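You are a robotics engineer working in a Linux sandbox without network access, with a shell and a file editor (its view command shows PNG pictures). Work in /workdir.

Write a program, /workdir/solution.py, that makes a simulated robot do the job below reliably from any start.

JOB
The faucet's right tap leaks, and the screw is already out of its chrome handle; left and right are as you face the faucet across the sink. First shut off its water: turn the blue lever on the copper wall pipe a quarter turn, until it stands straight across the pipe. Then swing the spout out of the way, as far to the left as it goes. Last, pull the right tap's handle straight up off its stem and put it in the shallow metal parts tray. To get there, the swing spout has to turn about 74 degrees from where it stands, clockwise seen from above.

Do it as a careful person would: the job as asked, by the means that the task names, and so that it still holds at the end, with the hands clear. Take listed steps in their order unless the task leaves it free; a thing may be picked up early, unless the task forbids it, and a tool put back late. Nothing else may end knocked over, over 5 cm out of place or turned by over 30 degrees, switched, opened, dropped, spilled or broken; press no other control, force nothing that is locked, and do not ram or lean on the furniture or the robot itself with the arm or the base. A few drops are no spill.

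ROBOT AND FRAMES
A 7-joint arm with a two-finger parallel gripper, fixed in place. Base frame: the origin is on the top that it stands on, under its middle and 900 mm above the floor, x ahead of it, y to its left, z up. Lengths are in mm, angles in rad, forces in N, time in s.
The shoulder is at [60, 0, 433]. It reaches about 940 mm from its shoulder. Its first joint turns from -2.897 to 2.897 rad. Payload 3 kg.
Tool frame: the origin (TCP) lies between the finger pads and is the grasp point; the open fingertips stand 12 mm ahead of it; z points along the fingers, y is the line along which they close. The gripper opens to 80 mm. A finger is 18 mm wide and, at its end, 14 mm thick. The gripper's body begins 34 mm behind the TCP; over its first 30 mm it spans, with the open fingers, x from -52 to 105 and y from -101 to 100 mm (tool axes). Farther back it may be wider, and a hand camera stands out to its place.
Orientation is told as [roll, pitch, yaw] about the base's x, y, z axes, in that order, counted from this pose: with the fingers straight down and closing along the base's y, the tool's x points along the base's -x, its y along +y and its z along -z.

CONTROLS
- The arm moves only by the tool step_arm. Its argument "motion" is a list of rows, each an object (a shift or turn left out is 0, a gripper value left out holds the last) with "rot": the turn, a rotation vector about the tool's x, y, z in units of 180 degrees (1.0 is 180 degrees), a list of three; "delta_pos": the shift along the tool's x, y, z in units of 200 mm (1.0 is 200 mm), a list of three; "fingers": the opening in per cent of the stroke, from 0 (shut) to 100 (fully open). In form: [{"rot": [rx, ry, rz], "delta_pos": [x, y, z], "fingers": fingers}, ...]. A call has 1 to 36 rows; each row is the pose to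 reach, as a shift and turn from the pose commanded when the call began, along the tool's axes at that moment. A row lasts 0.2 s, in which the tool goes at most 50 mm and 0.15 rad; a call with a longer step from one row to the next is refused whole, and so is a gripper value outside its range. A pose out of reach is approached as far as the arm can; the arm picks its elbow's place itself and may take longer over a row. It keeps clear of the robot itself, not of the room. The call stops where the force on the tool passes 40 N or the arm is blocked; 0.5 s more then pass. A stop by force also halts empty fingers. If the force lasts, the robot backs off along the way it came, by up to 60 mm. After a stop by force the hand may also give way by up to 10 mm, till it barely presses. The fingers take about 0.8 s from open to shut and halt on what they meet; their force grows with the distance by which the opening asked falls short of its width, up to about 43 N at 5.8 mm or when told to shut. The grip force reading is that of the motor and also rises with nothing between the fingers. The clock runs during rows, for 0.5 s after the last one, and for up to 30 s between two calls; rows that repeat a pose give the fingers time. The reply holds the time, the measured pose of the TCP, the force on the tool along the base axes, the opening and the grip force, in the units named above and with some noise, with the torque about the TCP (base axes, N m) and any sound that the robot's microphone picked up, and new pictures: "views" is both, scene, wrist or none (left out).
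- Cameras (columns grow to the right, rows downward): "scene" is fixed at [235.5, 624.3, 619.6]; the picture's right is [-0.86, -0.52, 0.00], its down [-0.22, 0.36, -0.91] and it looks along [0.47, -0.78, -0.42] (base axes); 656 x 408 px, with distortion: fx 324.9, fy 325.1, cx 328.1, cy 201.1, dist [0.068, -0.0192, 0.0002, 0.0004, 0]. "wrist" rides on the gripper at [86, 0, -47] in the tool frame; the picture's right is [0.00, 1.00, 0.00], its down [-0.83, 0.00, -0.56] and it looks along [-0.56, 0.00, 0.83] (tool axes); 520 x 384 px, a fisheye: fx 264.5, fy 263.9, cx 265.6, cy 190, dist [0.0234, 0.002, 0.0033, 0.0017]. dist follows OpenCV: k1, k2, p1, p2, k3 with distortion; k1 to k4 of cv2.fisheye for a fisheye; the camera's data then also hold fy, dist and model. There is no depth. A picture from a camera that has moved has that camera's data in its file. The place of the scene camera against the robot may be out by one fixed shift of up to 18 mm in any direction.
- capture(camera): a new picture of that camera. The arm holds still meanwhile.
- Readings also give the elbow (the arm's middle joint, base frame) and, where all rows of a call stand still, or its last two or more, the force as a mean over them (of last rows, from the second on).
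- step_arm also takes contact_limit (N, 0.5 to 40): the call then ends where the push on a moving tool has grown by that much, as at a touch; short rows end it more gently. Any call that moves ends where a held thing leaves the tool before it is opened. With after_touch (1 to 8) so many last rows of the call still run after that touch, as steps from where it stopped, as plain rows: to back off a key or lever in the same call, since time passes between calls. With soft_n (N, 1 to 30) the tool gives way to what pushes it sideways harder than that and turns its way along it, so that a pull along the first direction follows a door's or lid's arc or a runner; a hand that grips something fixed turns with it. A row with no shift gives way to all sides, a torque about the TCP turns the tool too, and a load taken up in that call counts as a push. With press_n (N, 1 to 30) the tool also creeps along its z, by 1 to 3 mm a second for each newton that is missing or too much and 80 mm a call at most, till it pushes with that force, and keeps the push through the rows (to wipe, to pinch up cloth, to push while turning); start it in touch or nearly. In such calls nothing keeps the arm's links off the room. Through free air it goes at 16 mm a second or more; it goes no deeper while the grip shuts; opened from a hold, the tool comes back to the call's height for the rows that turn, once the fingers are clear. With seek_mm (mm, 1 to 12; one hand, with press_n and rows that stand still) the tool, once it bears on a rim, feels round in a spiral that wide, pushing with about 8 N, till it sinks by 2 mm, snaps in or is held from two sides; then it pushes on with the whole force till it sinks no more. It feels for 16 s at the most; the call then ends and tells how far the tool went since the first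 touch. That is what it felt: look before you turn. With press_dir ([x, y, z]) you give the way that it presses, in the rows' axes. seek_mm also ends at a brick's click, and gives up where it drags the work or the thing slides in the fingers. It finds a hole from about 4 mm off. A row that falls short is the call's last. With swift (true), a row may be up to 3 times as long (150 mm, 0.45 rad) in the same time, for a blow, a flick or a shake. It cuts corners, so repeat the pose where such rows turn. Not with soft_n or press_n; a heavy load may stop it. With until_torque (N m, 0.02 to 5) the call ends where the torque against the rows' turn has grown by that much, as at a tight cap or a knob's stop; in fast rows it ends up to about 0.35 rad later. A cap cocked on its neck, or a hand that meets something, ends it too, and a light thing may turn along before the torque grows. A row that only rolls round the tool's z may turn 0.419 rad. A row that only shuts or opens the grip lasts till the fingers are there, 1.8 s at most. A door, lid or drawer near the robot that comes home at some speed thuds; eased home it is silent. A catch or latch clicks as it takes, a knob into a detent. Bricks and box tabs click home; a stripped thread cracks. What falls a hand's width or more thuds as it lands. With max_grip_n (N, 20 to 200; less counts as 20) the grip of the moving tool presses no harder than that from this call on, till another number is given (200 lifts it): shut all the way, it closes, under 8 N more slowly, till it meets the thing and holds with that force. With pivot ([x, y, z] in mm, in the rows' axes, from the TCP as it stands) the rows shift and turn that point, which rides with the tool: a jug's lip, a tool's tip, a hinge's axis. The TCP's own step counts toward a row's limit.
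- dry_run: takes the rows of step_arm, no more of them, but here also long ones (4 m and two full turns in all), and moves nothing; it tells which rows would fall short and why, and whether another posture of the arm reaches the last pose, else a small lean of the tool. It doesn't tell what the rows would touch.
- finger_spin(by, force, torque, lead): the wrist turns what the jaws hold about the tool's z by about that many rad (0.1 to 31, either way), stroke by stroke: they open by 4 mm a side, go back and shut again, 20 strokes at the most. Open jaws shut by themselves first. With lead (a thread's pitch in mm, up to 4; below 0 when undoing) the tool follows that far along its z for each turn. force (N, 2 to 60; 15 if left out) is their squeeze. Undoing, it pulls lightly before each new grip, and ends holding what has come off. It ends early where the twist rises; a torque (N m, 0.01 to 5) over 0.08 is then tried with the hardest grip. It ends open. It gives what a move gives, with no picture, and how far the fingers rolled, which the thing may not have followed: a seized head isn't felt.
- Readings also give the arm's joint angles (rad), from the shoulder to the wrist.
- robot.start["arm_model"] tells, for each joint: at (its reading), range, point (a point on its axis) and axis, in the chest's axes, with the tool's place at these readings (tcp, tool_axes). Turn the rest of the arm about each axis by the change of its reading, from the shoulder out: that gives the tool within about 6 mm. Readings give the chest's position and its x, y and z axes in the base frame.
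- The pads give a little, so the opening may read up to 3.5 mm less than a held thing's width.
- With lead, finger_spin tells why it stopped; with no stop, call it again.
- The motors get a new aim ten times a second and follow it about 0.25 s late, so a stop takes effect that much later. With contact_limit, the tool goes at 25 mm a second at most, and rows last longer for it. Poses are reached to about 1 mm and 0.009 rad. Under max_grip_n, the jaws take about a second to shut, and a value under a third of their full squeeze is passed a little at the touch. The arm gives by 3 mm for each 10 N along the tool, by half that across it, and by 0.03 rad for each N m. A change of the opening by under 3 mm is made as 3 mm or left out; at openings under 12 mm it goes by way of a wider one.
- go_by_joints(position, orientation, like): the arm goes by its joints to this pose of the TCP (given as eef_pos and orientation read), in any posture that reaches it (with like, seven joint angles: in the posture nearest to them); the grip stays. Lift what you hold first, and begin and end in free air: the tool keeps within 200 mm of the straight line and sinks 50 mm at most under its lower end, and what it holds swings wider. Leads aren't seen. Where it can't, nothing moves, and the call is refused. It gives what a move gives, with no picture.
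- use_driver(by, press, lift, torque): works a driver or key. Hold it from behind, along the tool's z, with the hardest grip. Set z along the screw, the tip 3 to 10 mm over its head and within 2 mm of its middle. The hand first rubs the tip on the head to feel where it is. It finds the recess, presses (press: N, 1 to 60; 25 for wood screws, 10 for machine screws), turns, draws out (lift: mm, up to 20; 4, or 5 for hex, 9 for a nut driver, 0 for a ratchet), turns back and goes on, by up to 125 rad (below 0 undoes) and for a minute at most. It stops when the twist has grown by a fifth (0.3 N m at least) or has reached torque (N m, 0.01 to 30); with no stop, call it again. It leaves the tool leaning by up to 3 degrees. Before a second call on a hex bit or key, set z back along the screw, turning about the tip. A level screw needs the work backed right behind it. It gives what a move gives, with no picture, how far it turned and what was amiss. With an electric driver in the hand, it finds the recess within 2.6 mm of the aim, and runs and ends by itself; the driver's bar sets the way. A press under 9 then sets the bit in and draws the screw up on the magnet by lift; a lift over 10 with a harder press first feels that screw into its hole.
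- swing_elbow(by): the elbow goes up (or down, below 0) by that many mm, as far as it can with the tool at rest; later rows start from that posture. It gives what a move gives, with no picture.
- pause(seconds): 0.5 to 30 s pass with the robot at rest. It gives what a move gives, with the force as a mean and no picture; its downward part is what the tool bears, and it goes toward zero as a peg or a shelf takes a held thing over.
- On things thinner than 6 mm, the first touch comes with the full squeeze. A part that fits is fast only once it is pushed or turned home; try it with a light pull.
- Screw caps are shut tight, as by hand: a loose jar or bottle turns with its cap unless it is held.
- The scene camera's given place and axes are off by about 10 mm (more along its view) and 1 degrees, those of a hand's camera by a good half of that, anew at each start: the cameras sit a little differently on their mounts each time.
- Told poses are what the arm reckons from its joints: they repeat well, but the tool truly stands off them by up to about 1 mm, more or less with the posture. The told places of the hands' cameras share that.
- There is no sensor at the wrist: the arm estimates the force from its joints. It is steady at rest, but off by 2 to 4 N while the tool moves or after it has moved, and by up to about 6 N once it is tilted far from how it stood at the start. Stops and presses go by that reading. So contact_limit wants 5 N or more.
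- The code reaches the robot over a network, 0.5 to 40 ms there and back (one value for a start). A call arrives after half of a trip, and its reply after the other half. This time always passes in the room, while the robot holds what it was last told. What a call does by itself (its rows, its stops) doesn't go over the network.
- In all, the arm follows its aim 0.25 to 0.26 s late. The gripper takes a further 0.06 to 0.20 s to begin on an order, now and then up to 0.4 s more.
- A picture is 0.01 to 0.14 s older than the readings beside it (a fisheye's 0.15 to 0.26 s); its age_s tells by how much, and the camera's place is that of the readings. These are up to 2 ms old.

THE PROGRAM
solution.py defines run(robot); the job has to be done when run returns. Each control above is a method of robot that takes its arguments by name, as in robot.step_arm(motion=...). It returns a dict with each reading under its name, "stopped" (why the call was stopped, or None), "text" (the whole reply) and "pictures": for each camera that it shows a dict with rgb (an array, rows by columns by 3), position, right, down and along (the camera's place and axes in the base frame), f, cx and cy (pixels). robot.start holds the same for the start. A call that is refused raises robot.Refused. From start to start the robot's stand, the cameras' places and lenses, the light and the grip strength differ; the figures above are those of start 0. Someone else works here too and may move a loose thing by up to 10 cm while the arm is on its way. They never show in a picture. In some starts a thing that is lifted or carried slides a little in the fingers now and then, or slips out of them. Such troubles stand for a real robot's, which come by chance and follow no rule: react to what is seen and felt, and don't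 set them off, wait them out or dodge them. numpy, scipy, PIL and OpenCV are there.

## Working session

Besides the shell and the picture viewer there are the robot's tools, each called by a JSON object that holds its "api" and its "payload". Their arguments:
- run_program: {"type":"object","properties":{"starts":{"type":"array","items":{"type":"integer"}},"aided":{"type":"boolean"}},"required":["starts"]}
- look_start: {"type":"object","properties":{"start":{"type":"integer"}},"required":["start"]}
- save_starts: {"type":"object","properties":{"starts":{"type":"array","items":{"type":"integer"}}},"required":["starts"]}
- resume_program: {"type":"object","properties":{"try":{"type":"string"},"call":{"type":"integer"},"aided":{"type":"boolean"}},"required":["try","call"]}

Start 0 reads:
t: 0.0
eef_pos: [459.1, -237.1, 521.1]
orientation: [0.0, 0.002, 0.001]
force: [0.0, 0.0, 0.0]
ft_torque: [0.0, 0.0, 0.0]
width: 79.9
gripper_force: 0.1
joint angles: [-0.408, -0.304, -0.112, 2.162, -0.037, 1.281, -0.508]
elbow: [42.0, -2.2, 759.1]
chest position: [-0.0, -0.1, 432.9]
chest axes: [[1.0, 0.0002, 0.0], [-0.0002, 1.0, 0.0], [0.0, 0.0, 1.0]]
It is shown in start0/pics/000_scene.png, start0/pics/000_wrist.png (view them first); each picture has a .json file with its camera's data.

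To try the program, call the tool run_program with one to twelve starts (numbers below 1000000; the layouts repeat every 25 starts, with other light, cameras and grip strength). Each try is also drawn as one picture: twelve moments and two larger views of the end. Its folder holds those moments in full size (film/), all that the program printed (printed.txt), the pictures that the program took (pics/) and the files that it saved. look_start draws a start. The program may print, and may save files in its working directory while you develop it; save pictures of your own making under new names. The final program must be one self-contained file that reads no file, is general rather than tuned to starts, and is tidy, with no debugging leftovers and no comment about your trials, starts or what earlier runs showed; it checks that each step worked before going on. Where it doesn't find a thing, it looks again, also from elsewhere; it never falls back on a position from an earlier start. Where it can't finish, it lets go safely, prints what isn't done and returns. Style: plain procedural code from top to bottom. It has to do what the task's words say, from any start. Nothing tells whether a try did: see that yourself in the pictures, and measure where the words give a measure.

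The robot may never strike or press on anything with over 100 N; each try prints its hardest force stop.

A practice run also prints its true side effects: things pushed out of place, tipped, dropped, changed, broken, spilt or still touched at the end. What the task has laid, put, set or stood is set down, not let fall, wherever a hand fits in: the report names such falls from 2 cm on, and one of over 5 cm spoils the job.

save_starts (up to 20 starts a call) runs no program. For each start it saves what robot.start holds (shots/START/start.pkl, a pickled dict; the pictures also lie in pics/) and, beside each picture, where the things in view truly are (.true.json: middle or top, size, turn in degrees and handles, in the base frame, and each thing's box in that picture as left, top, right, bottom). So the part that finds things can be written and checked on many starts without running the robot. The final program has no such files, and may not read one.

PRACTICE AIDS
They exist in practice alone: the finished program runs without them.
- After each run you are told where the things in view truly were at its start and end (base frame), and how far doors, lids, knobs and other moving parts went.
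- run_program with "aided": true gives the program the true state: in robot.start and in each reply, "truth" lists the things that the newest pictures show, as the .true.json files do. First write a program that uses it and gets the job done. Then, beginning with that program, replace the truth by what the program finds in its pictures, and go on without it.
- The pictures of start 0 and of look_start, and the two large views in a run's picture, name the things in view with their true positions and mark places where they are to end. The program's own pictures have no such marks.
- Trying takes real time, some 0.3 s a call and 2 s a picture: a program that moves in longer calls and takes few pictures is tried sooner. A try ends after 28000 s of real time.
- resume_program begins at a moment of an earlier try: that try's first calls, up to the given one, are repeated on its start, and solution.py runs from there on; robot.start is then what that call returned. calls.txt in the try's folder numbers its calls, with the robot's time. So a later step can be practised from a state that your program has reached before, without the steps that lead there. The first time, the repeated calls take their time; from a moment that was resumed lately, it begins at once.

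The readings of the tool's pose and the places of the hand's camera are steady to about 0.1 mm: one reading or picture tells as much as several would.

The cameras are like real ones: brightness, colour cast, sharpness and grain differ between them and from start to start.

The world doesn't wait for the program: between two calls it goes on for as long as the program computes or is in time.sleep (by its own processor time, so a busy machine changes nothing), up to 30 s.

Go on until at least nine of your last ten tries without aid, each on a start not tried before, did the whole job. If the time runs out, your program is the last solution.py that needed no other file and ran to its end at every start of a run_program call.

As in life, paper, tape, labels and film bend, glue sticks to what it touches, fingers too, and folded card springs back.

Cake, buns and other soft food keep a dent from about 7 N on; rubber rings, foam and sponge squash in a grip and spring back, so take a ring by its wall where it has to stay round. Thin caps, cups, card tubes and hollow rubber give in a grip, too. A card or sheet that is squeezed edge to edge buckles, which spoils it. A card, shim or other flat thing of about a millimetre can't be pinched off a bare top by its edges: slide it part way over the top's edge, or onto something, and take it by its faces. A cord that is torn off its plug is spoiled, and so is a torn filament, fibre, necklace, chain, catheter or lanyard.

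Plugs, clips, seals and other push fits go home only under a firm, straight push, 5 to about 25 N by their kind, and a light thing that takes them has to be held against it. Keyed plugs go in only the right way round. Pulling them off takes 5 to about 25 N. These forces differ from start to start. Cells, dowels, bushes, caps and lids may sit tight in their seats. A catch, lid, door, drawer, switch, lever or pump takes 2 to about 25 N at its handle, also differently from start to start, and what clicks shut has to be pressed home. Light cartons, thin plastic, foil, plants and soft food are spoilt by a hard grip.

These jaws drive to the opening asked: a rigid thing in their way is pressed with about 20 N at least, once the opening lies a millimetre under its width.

```bash
cd /workdir && ls -laR . | head -50 && cat start0/pics/*.json; nproc; free -g; python3 -V
```

```text
.:
total 16
drwxr-xr-x  4 agent agent 4096 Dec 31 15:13 .
drwxr-xr-x 22 root  root  4096 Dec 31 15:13 ..
drwxr-xr-x  2 agent agent 4096 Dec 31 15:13 pics
drwxr-xr-x  3 agent agent 4096 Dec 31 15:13 start0

./pics:
total 8
drwxr-xr-x 2 agent agent 4096 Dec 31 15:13 .
drwxr-xr-x 4 agent agent 4096 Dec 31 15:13 ..

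./start0:
total 12
drwxr-xr-x 3 agent agent 4096 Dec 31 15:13 .
drwxr-xr-x 4 agent agent 4096 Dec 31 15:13 ..
drwxr-xr-x 2 agent agent 4096 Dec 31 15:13 pics

./start0/pics:
total 620
drwxr-xr-x 2 agent agent   4096 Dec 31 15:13 .
drwxr-xr-x 3 agent agent   4096 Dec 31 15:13 ..
-rw-r--r-- 1 agent agent    273 Jan  1  1970 000_scene.json
-rw-r--r-- 1 agent agent 376696 Jan  1  1970 000_scene.png
-rw-r--r-- 1 agent agent    268 Jan  1  1970 000_wrist.json
-rw-r--r-- 1 agent agent 238322 Jan  1  1970 000_wrist.png
{"position": [235.5, 624.3, 619.6], "right": [-0.8559, -0.5171, 0.0], "down": [-0.2171, 0.3593, -0.9076], "along": [0.4693, -0.7769, -0.4198], "f": 324.9, "cx": 328.1, "cy": 201.1, "fy": 325.1, "dist": [0.068, -0.0192, 0.0002, 0.0004, 0], "model": "radial", "age_s": 0.079}{"position": [374.7, -237.0, 569.3], "right": [-0.0016, 1.0, -0.0003], "down": [0.8266, 0.0015, 0.5627], "along": [0.5627, 0.0006, -0.8266], "f": 264.5, "cx": 265.6, "cy": 190.0, "fy": 263.9, "dist": [0.0234, 0.002, 0.0033, 0.0017], "model": "fisheye", "age_s": 0.195}2
               total        used        free      shared  buff/cache   available
Mem:               3           0           3           0           0           3
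Swap:              0           0           0
Python 3.13.15
```

View /workdir/start0/pics/000_scene.png

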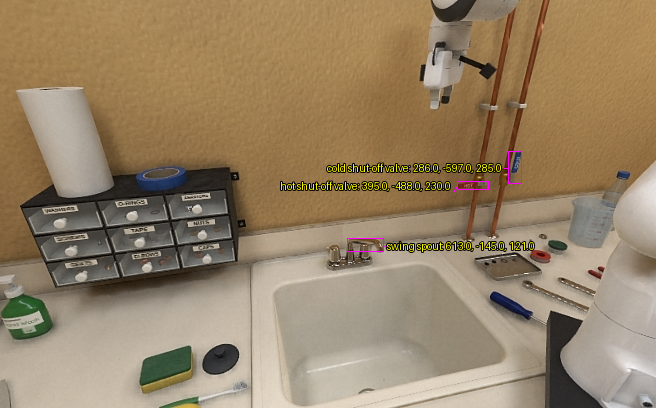

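View /workdir/start0/pics/000_wrist.png

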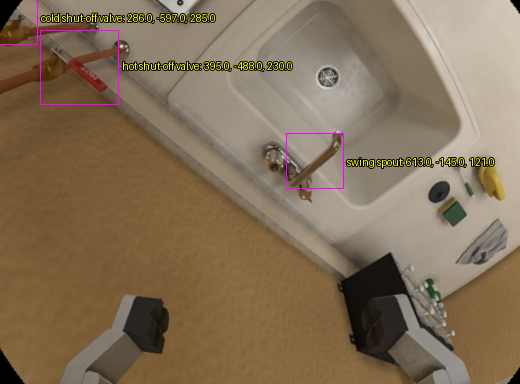

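{"api": "save_starts", "payload": {"starts": [0,1,2,3,4,5,6,7,8,9,10,11,12,13,14,15,16,17,18,19]}}

```text
shots/0: start.pkl, pics/000_scene.true.json, pics/000_wrist.true.json
shots/1: start.pkl, pics/000_scene.true.json, pics/000_wrist.true.json
shots/2: start.pkl, pics/000_scene.true.json, pics/000_wrist.true.json
shots/3: start.pkl, pics/000_scene.true.json, pics/000_wrist.true.json
shots/4: start.pkl, pics/000_scene.true.json, pics/000_wrist.true.json
shots/5: start.pkl, pics/000_scene.true.json, pics/000_wrist.true.json
shots/6: start.pkl, pics/000_scene.true.json, pics/000_wrist.true.json
shots/7: start.pkl, pics/000_scene.true.json, pics/000_wrist.true.json
shots/8: start.pkl, pics/000_scene.true.json, pics/000_wrist.true.json
shots/9: start.pkl, pics/000_scene.true.json, pics/000_wrist.true.json
shots/10: start.pkl, pics/000_scene.true.json, pics/000_wrist.true.json
shots/11: start.pkl, pics/000_scene.true.json, pics/000_wrist.true.json
shots/12: start.pkl, pics/000_scene.true.json, pics/000_wrist.true.json
shots/13: start.pkl, pics/000_scene.true.json, pics/000_wrist.true.json
shots/14: start.pkl, pics/000_scene.true.json, pics/000_wrist.true.json
shots/15: start.pkl, pics/000_scene.true.json, pics/000_wrist.true.json
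shots/16: start.pkl, pics/000_scene.true.json, pics/000_wrist.true.json
shots/17: start.pkl, pics/000_scene.true.json, pics/000_wrist.true.json
shots/18: start.pkl, pics/000_scene.true.json, pics/000_wrist.true.json
shots/19: start.pkl, pics/000_scene.true.json, pics/000_wrist.true.json
```

{"api": "look_start", "payload": {"start": 1}}

```text
t: 0.0
eef_pos: [407.6, 354.8, 498.0]
orientation: [0.0, 0.0, 0.0]
force: [0.0, 0.0, 0.0]
ft_torque: [0.0, 0.0, 0.0]
width: 80.0
gripper_force: 0.1
joint angles: [0.738, -0.195, 0.052, 2.115, 0.01, 1.222, 0.787]
elbow: [70.9, 16.0, 758.9]
chest position: [0.0, -0.2, 433.0]
chest axes: [[1.0, 0.0004, 0.0], [-0.0004, 1.0, 0.0], [0.0, 0.0, 1.0]]
pictures: runs/002_start1/pics/000_scene.png, runs/002_start1/pics/000_wrist.png
```

{"api": "save_starts", "payload": {"starts": [20,21,22,23,24]}}

```text
shots/20: start.pkl, pics/000_scene.true.json, pics/000_wrist.true.json
shots/21: start.pkl, pics/000_scene.true.json, pics/000_wrist.true.json
shots/22: start.pkl, pics/000_scene.true.json, pics/000_wrist.true.json
shots/23: start.pkl, pics/000_scene.true.json, pics/000_wrist.true.json
shots/24: start.pkl, pics/000_scene.true.json, pics/000_wrist.true.json
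```

```bash
cd /workdir && ls -R shots/0 runs; cat shots/0/pics/*.true.json; python3 -c "
import pickle
s=pickle.load(open('shots/0/start.pkl','rb'))
for k,v in s.items():
    if k=='pictures':
        for c,p in v.items(): print(c,{a:(b.shape if a=='rgb' else b) for a,b in p.items()})
    else: print(k,repr(v))
"
```

```text
runs:
002_start1

runs/002_start1:
pics

runs/002_start1/pics:
000_scene.json
000_scene.png
000_wrist.json
000_wrist.png

shots/0:
pics
start.pkl

shots/0/pics:
000_scene.json
000_scene.png
000_scene.true.json
000_wrist.json
000_wrist.png
000_wrist.true.json
{"time_s": 0.0, "things": [{"name": "cold shut-off valve", "centre": [286.0, -597.0, 285.0], "handles": [[286.0, -597.0, 300.0]], "moves": "turns", "axis": [-0.71, 0.71, 0.0], "pivot": [288.0, -599.0, 230.0], "now": 90.0, "shut_open": [0.0, 90.0], "box": [508, 151, 521, 183]}, {"name": "swing spout", "centre": [613.0, -145.0, 121.0], "handles": [[595.0, -136.0, 134.0]], "moves": "turns", "axis": [0.0, 0.0, 1.0], "pivot": [672.0, -177.0, 61.0], "now": 17.0, "shut_open": [-60.0, 60.0], "box": [347, 238, 383, 251]}, {"name": "hot shut-off valve", "centre": [395.0, -488.0, 230.0], "handles": [[406.0, -477.0, 230.0]], "moves": "turns", "axis": [0.71, -0.71, 0.0], "pivot": [359.0, -528.0, 230.0], "now": -0.0, "shut_open": [0.0, 90.0], "box": [457, 181, 488, 189]}]}{"time_s": 0.0, "things": [{"name": "cold shut-off valve", "centre": [286.0, -597.0, 285.0], "handles": [[286.0, -597.0, 300.0]], "moves": "turns", "axis": [-0.71, 0.71, 0.0], "pivot": [288.0, -599.0, 230.0], "now": 90.0, "shut_open": [0.0, 90.0], "box": [-27, -13, 37, 44]}, {"name": "swing spout", "centre": [613.0, -145.0, 121.0], "handles": [[595.0, -136.0, 134.0]], "moves": "turns", "axis": [0.0, 0.0, 1.0], "pivot": [672.0, -177.0, 61.0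], "now": 17.0, "shut_open": [-60.0, 60.0], "box": [286, 133, 343, 188]}, {"name": "hot shut-off valve", "centre": [395.0, -488.0, 230.0], "handles": [[406.0, -477.0, 230.0]], "moves": "turns", "axis": [0.71, -0.71, 0.0], "pivot": [359.0, -528.0, 230.0], "now": -0.0, "shut_open": [0.0, 90.0], "box": [40, 30, 118, 104]}]}stopped None
text 't: 0.0\neef_pos: [459.1, -237.1, 521.1]\norientation: [0.0, 0.002, 0.001]\nforce: [0.0, 0.0, 0.0]\nft_torque: [0.0, 0.0, 0.0]\nwidth: 79.9\ngripper_force: 0.1\njoint angles: [-0.408, -0.304, -0.112, 2.162, -0.037, 1.281, -0.508]\nelbow: [42.0, -2.2, 759.1]\nchest position: [-0.0, -0.1, 432.9]\nchest axes: [[1.0, 0.0002, 0.0], [-0.0002, 1.0, 0.0], [0.0, 0.0, 1.0]]'
t 0.0
eef_pos [459.1, -237.1, 521.1]
orientation [0.0, 0.002, 0.001]
force [0.0, 0.0, 0.0]
ft_torque [0.0, 0.0, 0.0]
width 79.9
gripper_force 0.1
joint angles [-0.408, -0.304, -0.112, 2.162, -0.037, 1.281, -0.508]
elbow [42.0, -2.2, 759.1]
chest position [-0.0, -0.1, 432.9]
chest axes [[1.0, 0.0002, 0.0], [-0.0002, 1.0, 0.0], [0.0, 0.0, 1.0]]
scene {'position': array([235.5, 624.3, 619.6]), 'right': array([-0.8559, -0.5171,  0.    ]), 'down': array([-0.2171,  0.3593, -0.9076]), 'along': array([ 0.4693, -0.7769, -0.4198]), 'f': 324.9, 'cx': 328.1, 'cy': 201.1, 'fy': 325.1, 'dist': array([ 0.068 , -0.0192,  0.0002,  0.0004,  0.    ]), 'model': 'radial', 'age_s': 0.079, 'rgb': (408, 656, 3)}
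wrist {'position': array([ 374.7, -237. ,  569.3]), 'right': array([-1.6e-03,  1.0e+00, -3.0e-04]), 'down': array([0.8266, 0.0015, 0.5627]), 'along': array([ 5.627e-01,  6.000e-04, -8.266e-01]), 'f': 264.5, 'cx': 265.6, 'cy': 190.0, 'fy': 263.9, 'dist': array([0.0234, 0.002 , 0.0033, 0.0017]), 'model': 'fisheye', 'age_s': 0.195, 'rgb': (384, 520, 3)}
arm_model {'at': [-0.40911, -0.30334, -0.11222, 2.16281, -0.03595, 1.28107, -0.50754], 'range': [[-2.86234, 2.86234], [-1.72788, 1.72788], [-2.86234, 2.86234], [0.10472, 3.03687], [-2.86234, 2.86234], [-0.57596, 3.12414], [-3.64774, 2.07694]], 'point': [[60.0, 0.0, 0.0], [60.0, 0.0, 0.0], [-26.6, 37.5, 301.6], [41.5, -2.0, 326.1], [382.5, -194.4, 295.2], [382.5, -194.4, 295.2], [459.4, -237.1, 188.1]], 'axis': [[0.0, 0.0, 1.0], [0.3977, 0.9175, 0.0], [-0.2741, 0.1188, 0.9543], [0.4933, 0.8692, 0.0334], [0.838, -0.4646, -0.2862], [0.4846, 0.8747, -0.0009], [-0.0009, -0.0006, -1.0]], 'slides': [False, False, False, False, False, False, False], 'tcp': [459.3, -237.2, 88.1], 'tool_axes': [[-1.0, -0.0017, 0.0009], [-0.0017, 1.0, -0.0006], [-0.0009, -0.0006, -1.0]]}
```

View /workdir/runs/002_start1/pics/000_scene.png

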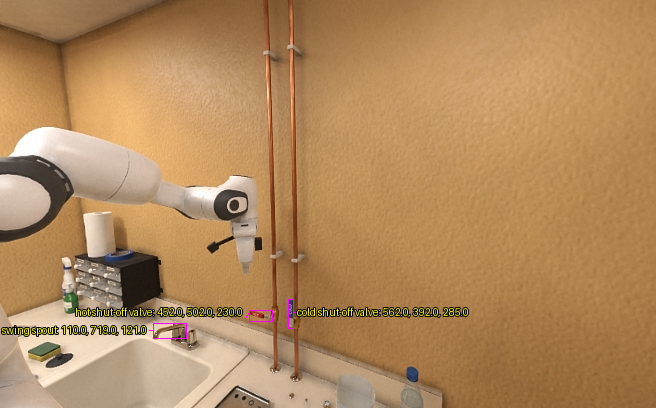

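```bash
cd /workdir && mkdir -p dev && cat > dev/sum.py <<'E'
import pickle,json,numpy as np
from PIL import Image
for i in range(25):
    s=pickle.load(open(f'shots/{i}/start.pkl','rb'))
    T={}
    for c in ('scene','wrist'):
        for t in json.load(open(f'shots/{i}/pics/000_{c}.true.json'))['things']: T[t['name']]=t
    print(i,'eef',s['eef_pos'],s['orientation'],'cam',s['pictures']['scene']['position'],s['pictures']['scene']['rgb'].shape,s['pictures']['wrist']['rgb'].shape)
    for n,t in T.items(): print('    ',n,t.get('centre'),t.get('handles'),t.get('axis'),t.get('pivot'),t.get('now'),t.get('shut_open'))
for c in ('scene','wrist'):
  for k in range(0,25,9):
    ims=[Image.open(f'shots/{i}/pics/000_{c}.png') for i in range(k,min(k+9,25))]
    w,h=ims[0].size
    M=Image.new('RGB',(w*3,h*3))
    for j,im in enumerate(ims): M.paste(im,((j%3)*w,(j//3)*h))
    M.save(f'dev/m_{c}_{k}.png')
E
python3 dev/sum.py
```

```text
0 eef [459.1, -237.1, 521.1] [0.0, 0.002, 0.001] cam [235.5 624.3 619.6] (408, 656, 3) (384, 520, 3)
     cold shut-off valve [286.0, -597.0, 285.0] [[286.0, -597.0, 300.0]] [-0.71, 0.71, 0.0] [288.0, -599.0, 230.0] 90.0 [0.0, 90.0]
     swing spout [613.0, -145.0, 121.0] [[595.0, -136.0, 134.0]] [0.0, 0.0, 1.0] [672.0, -177.0, 61.0] 17.0 [-60.0, 60.0]
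     hot shut-off valve [395.0, -488.0, 230.0] [[406.0, -477.0, 230.0]] [0.71, -0.71, 0.0] [359.0, -528.0, 230.0] -0.0 [0.0, 90.0]
1 eef [407.6, 354.8, 498.0] [0.0, 0.0, 0.0] cam [ 410.6 -468.9  789.6] (408, 656, 3) (384, 520, 3)
     cold shut-off valve [562.0, 392.0, 285.0] [[561.0, 392.0, 300.0]] [-0.71, -0.71, 0.0] [563.0, 394.0, 230.0] 90.0 [0.0, 90.0]
     swing spout [110.0, 719.0, 121.0] [[100.0, 701.0, 134.0]] [0.0, 0.0, 1.0] [141.0, 778.0, 61.0] 17.0 [-60.0, 60.0]
     hot shut-off valve [452.0, 502.0, 230.0] [[441.0, 512.0, 230.0]] [0.71, 0.71, 0.0] [493.0, 465.0, 230.0] -0.0 [0.0, 90.0]
2 eef [14.8, 421.4, 477.4] [0.0, 0.0, 0.0] cam [213.7 634.1 765.1] (408, 656, 3) (384, 520, 3)
     cold shut-off valve [703.0, 251.0, 285.0] [[703.0, 251.0, 300.0]] [-0.71, -0.71, 0.0] [705.0, 253.0, 230.0] 90.0 [0.0, 90.0]
     swing spout [251.0, 578.0, 121.0] [[242.0, 560.0, 134.0]] [0.0, 0.0, 1.0] [283.0, 637.0, 61.0] 17.0 [-60.0, 60.0]
3 eef [73.5, -373.5, 463.3] [0.0, 0.0, 0.0] cam [234.3 620.5 629.2] (408, 656, 3) (384, 520, 3)
     cold shut-off valve [286.0, -597.0, 285.0] [[286.0, -597.0, 300.0]] [-0.71, 0.71, 0.0] [288.0, -599.0, 230.0] 90.0 [0.0, 90.0]
     swing spout [613.0, -145.0, 121.0] [[595.0, -136.0, 134.0]] [0.0, 0.0, 1.0] [672.0, -177.0, 61.0] 17.0 [-60.0, 60.0]
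     hot shut-off valve [395.0, -488.0, 230.0] [[406.0, -477.0, 230.0]] [0.71, -0.71, 0.0] [359.0, -528.0, 230.0] -0.0 [0.0, 90.0]
4 eef [429.6, 226.2, 469.5] [0.0, 0.0, 0.0] cam [  51.5 -618.2  784.4] (408, 656, 3) (384, 520, 3)
     cold shut-off valve [674.0, -120.0, 285.0] [[674.0, -120.0, 300.0]] [-1.0, 0.0, 0.0] [677.0, -120.0, 230.0] 90.0 [0.0, 90.0]
     swing spout [586.0, 431.0, 121.0] [[567.0, 425.0, 134.0]] [0.0, 0.0, 1.0] [650.0, 450.0, 61.0] 17.0 [-60.0, 60.0]
     hot shut-off valve [674.0, 35.0, 230.0] [[674.0, 50.0, 230.0]] [1.0, 0.0, 0.0] [677.0, -20.0, 230.0] -0.0 [0.0, 90.0]
5 eef [224.3, 308.8, 510.6] [0.003, 0.001, -0.002] cam [ 73.1 648.4 769.9] (408, 656, 3) (384, 520, 3)
     cold shut-off valve [703.0, 251.0, 285.0] [[703.0, 250.0, 300.0]] [-0.71, -0.71, 0.0] [705.0, 252.0, 230.0] 90.0 [0.0, 90.0]
     swing spout [252.0, 578.0, 121.0] [[242.0, 560.0, 134.0]] [0.0, 0.0, 1.0] [283.0, 636.0, 61.0] 17.0 [-60.0, 60.0]
     spout outlet [212.0, 504.0, 137.0] None [-0.18, -0.33, -0.93] [213.0, 504.0, 139.0] 0.0 [0.0, 0.0]
6 eef [409.2, 35.3, 488.8] [0.002, 0.0, 0.0] cam [ 60.7 623.9 616.2] (408, 656, 3) (384, 520, 3)
     cold shut-off valve [286.0, -597.0, 285.0] [[286.0, -597.0, 300.0]] [-0.71, 0.71, 0.0] [288.0, -599.0, 230.0] 90.0 [0.0, 90.0]
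     swing spout [613.0, -145.0, 121.0] [[595.0, -136.0, 134.0]] [0.0, 0.0, 1.0] [672.0, -177.0, 61.0] 17.0 [-60.0, 60.0]
7 eef [124.3, 408.2, 473.3] [0.0, 0.0, 0.0] cam [ 401.7 -475.   771.8] (408, 656, 3) (384, 520, 3)
     cold shut-off valve [562.0, 392.0, 285.0] [[561.0, 392.0, 300.0]] [-0.71, -0.71, 0.0] [563.0, 394.0, 230.0] 90.0 [0.0, 90.0]
     swing spout [110.0, 719.0, 121.0] [[100.0, 701.0, 134.0]] [0.0, 0.0, 1.0] [141.0, 778.0, 61.0] 17.0 [-60.0, 60.0]
     spout outlet [71.0, 645.0, 137.0] None [-0.18, -0.33, -0.93] [71.0, 646.0, 139.0] 0.0 [0.0, 0.0]
     hot shut-off valve [452.0, 502.0, 230.0] [[441.0, 512.0, 230.0]] [0.71, 0.71, 0.0] [493.0, 465.0, 230.0] -0.0 [0.0, 90.0]
8 eef [3.4, 489.4, 473.4] [0.0, 0.0, 0.0] cam [ 243.3 -476.8  789.5] (408, 656, 3) (384, 520, 3)
     cold shut-off valve [703.0, 251.0, 285.0] [[703.0, 250.0, 300.0]] [-0.71, -0.71, 0.0] [705.0, 252.0, 230.0] 90.0 [0.0, 90.0]
     swing spout [252.0, 578.0, 121.0] [[242.0, 560.0, 134.0]] [0.0, 0.0, 1.0] [283.0, 636.0, 61.0] 17.0 [-60.0, 60.0]
9 eef [466.1, -91.5, 488.9] [0.0, 0.0, -0.002] cam [  69.4 -489.9  768.7] (408, 656, 3) (384, 520, 3)
     cold shut-off valve [286.0, -597.0, 285.0] [[286.0, -597.0, 300.0]] [-0.71, 0.71, 0.0] [288.0, -599.0, 230.0] 90.0 [0.0, 90.0]
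     swing spout [613.0, -145.0, 121.0] [[595.0, -136.0, 134.0]] [0.0, 0.0, 1.0] [672.0, -177.0, 61.0] 17.0 [-60.0, 60.0]
10 eef [-44.0, 390.8, 526.2] [-0.001, 0.0, 0.002] cam [216.3 638.9 762.5] (408, 656, 3) (384, 520, 3)
     cold shut-off valve [562.0, 392.0, 285.0] [[561.0, 392.0, 300.0]] [-0.71, -0.71, 0.0] [563.0, 394.0, 230.0] 90.0 [0.0, 90.0]
     swing spout [110.0, 719.0, 121.0] [[100.0, 701.0, 134.0]] [0.0, 0.0, 1.0] [141.0, 778.0, 61.0] 17.0 [-60.0, 60.0]
11 eef [340.0, 438.0, 474.5] [0.0, 0.0, 0.0] cam [ 65.7 630.9 611.6] (408, 656, 3) (384, 520, 3)
     cold shut-off valve [703.0, 251.0, 285.0] [[703.0, 251.0, 300.0]] [-0.71, -0.71, 0.0] [705.0, 253.0, 230.0] 90.0 [0.0, 90.0]
     swing spout [251.0, 578.0, 121.0] [[242.0, 560.0, 134.0]] [0.0, 0.0, 1.0] [283.0, 637.0, 61.0] 17.0 [-60.0, 60.0]
     hot shut-off valve [594.0, 360.0, 230.0] [[583.0, 371.0, 230.0]] [0.71, 0.71, 0.0] [634.0, 323.0, 230.0] -0.0 [0.0, 90.0]
     spout outlet [212.0, 504.0, 137.0] None [-0.18, -0.33, -0.93] [212.0, 504.0, 139.0] 0.0 [0.0, 0.0]
12 eef [437.1, -203.3, 503.8] [-0.002, -0.002, 0.0] cam [  63.4 -623.3  619.2] (408, 656, 3) (384, 520, 3)
     cold shut-off valve [674.0, -120.0, 285.0] [[674.0, -120.0, 300.0]] [-1.0, 0.0, 0.0] [677.0, -120.0, 230.0] 90.0 [0.0, 90.0]
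     swing spout [586.0, 431.0, 121.0] [[567.0, 425.0, 134.0]] [0.0, 0.0, 1.0] [650.0, 450.0, 61.0] 17.0 [-60.0, 60.0]
     hot shut-off valve [674.0, 35.0, 230.0] [[674.0, 50.0, 230.0]] [1.0, 0.0, 0.0] [677.0, -20.0, 230.0] -0.0 [0.0, 90.0]
13 eef [140.4, 454.4, 485.2] [0.0, 0.0, 0.0] cam [ 69.6 636.  610.9] (408, 656, 3) (384, 520, 3)
     cold shut-off valve [703.0, 251.0, 285.0] [[703.0, 251.0, 300.0]] [-0.71, -0.71, 0.0] [705.0, 253.0, 230.0] 90.0 [0.0, 90.0]
     swing spout [251.0, 578.0, 121.0] [[242.0, 560.0, 134.0]] [0.0, 0.0, 1.0] [283.0, 637.0, 61.0] 17.0 [-60.0, 60.0]
     spout outlet [212.0, 504.0, 137.0] None [-0.18, -0.33, -0.93] [212.0, 504.0, 139.0] 0.0 [0.0, 0.0]
14 eef [76.0, 413.6, 500.4] [0.0, 0.001, 0.0] cam [ 398.6 -468.3  784.1] (408, 656, 3) (384, 520, 3)
     cold shut-off valve [562.0, 392.0, 285.0] [[561.0, 392.0, 300.0]] [-0.71, -0.71, 0.0] [563.0, 394.0, 230.0] 90.0 [0.0, 90.0]
     swing spout [110.0, 719.0, 121.0] [[100.0, 701.0, 134.0]] [0.0, 0.0, 1.0] [141.0, 778.0, 61.0] 17.0 [-60.0, 60.0]
     spout outlet [71.0, 645.0, 137.0] None [-0.18, -0.33, -0.93] [71.0, 646.0, 139.0] 0.0 [0.0, 0.0]
15 eef [447.9, 98.0, 456.3] [0.0, 0.0, 0.002] cam [232.7 492.5 764. ] (408, 656, 3) (384, 520, 3)
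     cold shut-off valve [703.0, 251.0, 285.0] [[703.0, 251.0, 300.0]] [-0.71, -0.71, 0.0] [705.0, 253.0, 230.0] 90.0 [0.0, 90.0]
     swing spout [251.0, 578.0, 121.0] [[242.0, 560.0, 134.0]] [0.0, 0.0, 1.0] [283.0, 637.0, 61.0] 17.0 [-60.0, 60.0]
     hot shut-off valve [594.0, 360.0, 230.0] [[583.0, 371.0, 230.0]] [0.71, 0.71, 0.0] [634.0, 323.0, 230.0] -0.0 [0.0, 90.0]
16 eef [86.7, 378.2, 512.9] [0.0, 0.0, 0.0] cam [ 384.3 -474.4  619.5] (408, 656, 3) (384, 520, 3)
     cold shut-off valve [562.0, 392.0, 285.0] [[561.0, 392.0, 300.0]] [-0.71, -0.71, 0.0] [563.0, 394.0, 230.0] 90.0 [0.0, 90.0]
     swing spout [110.0, 719.0, 121.0] [[100.0, 701.0, 134.0]] [0.0, 0.0, 1.0] [141.0, 778.0, 61.0] 17.0 [-60.0, 60.0]
17 eef [428.5, 206.8, 512.7] [0.0, 0.0, 0.0] cam [ 57.  629.8 768.2] (408, 656, 3) (384, 520, 3)
     cold shut-off valve [703.0, 251.0, 285.0] [[703.0, 251.0, 300.0]] [-0.71, -0.71, 0.0] [705.0, 253.0, 230.0] 90.0 [0.0, 90.0]
     swing spout [251.0, 578.0, 121.0] [[242.0, 560.0, 134.0]] [0.0, 0.0, 1.0] [283.0, 637.0, 61.0] 17.0 [-60.0, 60.0]
     hot shut-off valve [594.0, 360.0, 230.0] [[583.0, 371.0, 230.0]] [0.71, 0.71, 0.0] [634.0, 323.0, 230.0] -0.0 [0.0, 90.0]
18 eef [19.9, 383.7, 527.8] [0.0, 0.0, 0.001] cam [214.3 490.4 762.4] (408, 656, 3) (384, 520, 3)
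     cold shut-off valve [562.0, 392.0, 285.0] [[561.0, 392.0, 300.0]] [-0.71, -0.71, 0.0] [563.0, 394.0, 230.0] 90.0 [0.0, 90.0]
     swing spout [110.0, 719.0, 121.0] [[100.0, 701.0, 134.0]] [0.0, 0.0, 1.0] [141.0, 778.0, 61.0] 17.0 [-60.0, 60.0]
19 eef [429.2, 266.2, 472.6] [0.0, -0.002, 0.002] cam [ 55.6 631.9 766.3] (408, 656, 3) (384, 520, 3)
     cold shut-off valve [703.0, 251.0, 285.0] [[703.0, 251.0, 300.0]] [-0.71, -0.71, 0.0] [705.0, 253.0, 230.0] 90.0 [0.0, 90.0]
     swing spout [251.0, 578.0, 121.0] [[242.0, 560.0, 134.0]] [0.0, 0.0, 1.0] [283.0, 637.0, 61.0] 17.0 [-60.0, 60.0]
     hot shut-off valve [594.0, 360.0, 230.0] [[583.0, 371.0, 230.0]] [0.71, 0.71, 0.0] [634.0, 323.0, 230.0] -0.0 [0.0, 90.0]
20 eef [308.0, 286.3, 456.4] [0.0, -0.002, 0.002] cam [ 54.2 634.7 764.5] (408, 656, 3) (384, 520, 3)
     cold shut-off valve [562.0, 392.0, 285.0] [[561.0, 392.0, 300.0]] [-0.71, -0.71, 0.0] [563.0, 394.0, 230.0] 90.0 [0.0, 90.0]
     swing spout [110.0, 719.0, 121.0] [[100.0, 701.0, 134.0]] [0.0, 0.0, 1.0] [141.0, 778.0, 61.0] 17.0 [-60.0, 60.0]
     hot shut-off valve [452.0, 502.0, 230.0] [[441.0, 512.0, 230.0]] [0.71, 0.71, 0.0] [493.0, 465.0, 230.0] -0.0 [0.0, 90.0]
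21 eef [124.3, 407.6, 536.2] [0.002, 0.0, 0.0] cam [ 409.3 -471.1  620.5] (408, 656, 3) (384, 520, 3)
     cold shut-off valve [703.0, 251.0, 285.0] [[703.0, 251.0, 300.0]] [-0.71, -0.71, 0.0] [705.0, 253.0, 230.0] 90.0 [0.0, 90.0]
     swing spout [251.0, 578.0, 121.0] [[242.0, 560.0, 134.0]] [0.0, 0.0, 1.0] [283.0, 637.0, 61.0] 17.0 [-60.0, 60.0]
22 eef [371.5, 214.2, 522.5] [0.0, 0.0, 0.0] cam [227.7 486.3 764.4] (408, 656, 3) (384, 520, 3)
     cold shut-off valve [703.0, 251.0, 285.0] [[703.0, 251.0, 300.0]] [-0.71, -0.71, 0.0] [705.0, 253.0, 230.0] 90.0 [0.0, 90.0]
     swing spout [251.0, 578.0, 121.0] [[242.0, 560.0, 134.0]] [0.0, 0.0, 1.0] [283.0, 637.0, 61.0] 17.0 [-60.0, 60.0]
     hot shut-off valve [594.0, 360.0, 230.0] [[583.0, 371.0, 230.0]] [0.71, 0.71, 0.0] [634.0, 323.0, 230.0] -0.0 [0.0, 90.0]
23 eef [165.1, 489.0, 517.1] [0.0, 0.0, 0.0] cam [ 386.1 -472.8  620.8] (408, 656, 3) (384, 520, 3)
     cold shut-off valve [703.0, 251.0, 285.0] [[703.0, 250.0, 300.0]] [-0.71, -0.71, 0.0] [705.0, 252.0, 230.0] 90.0 [0.0, 90.0]
     swing spout [252.0, 578.0, 121.0] [[242.0, 560.0, 134.0]] [0.0, 0.0, 1.0] [283.0, 636.0, 61.0] 17.0 [-60.0, 60.0]
24 eef [451.8, 173.6, 491.0] [0.0, 0.0, 0.005] cam [ 72.5 504.3 769.6] (408, 656, 3) (384, 520, 3)
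     cold shut-off valve [703.0, 251.0, 285.0] [[703.0, 251.0, 300.0]] [-0.71, -0.71, 0.0] [705.0, 253.0, 230.0] 90.0 [0.0, 90.0]
     swing spout [251.0, 578.0, 121.0] [[242.0, 560.0, 134.0]] [0.0, 0.0, 1.0] [283.0, 637.0, 61.0] 17.0 [-60.0, 60.0]
     hot shut-off valve [594.0, 360.0, 230.0] [[583.0, 371.0, 230.0]] [0.71, 0.71, 0.0] [634.0, 323.0, 230.0] -0.0 [0.0, 90.0]
```

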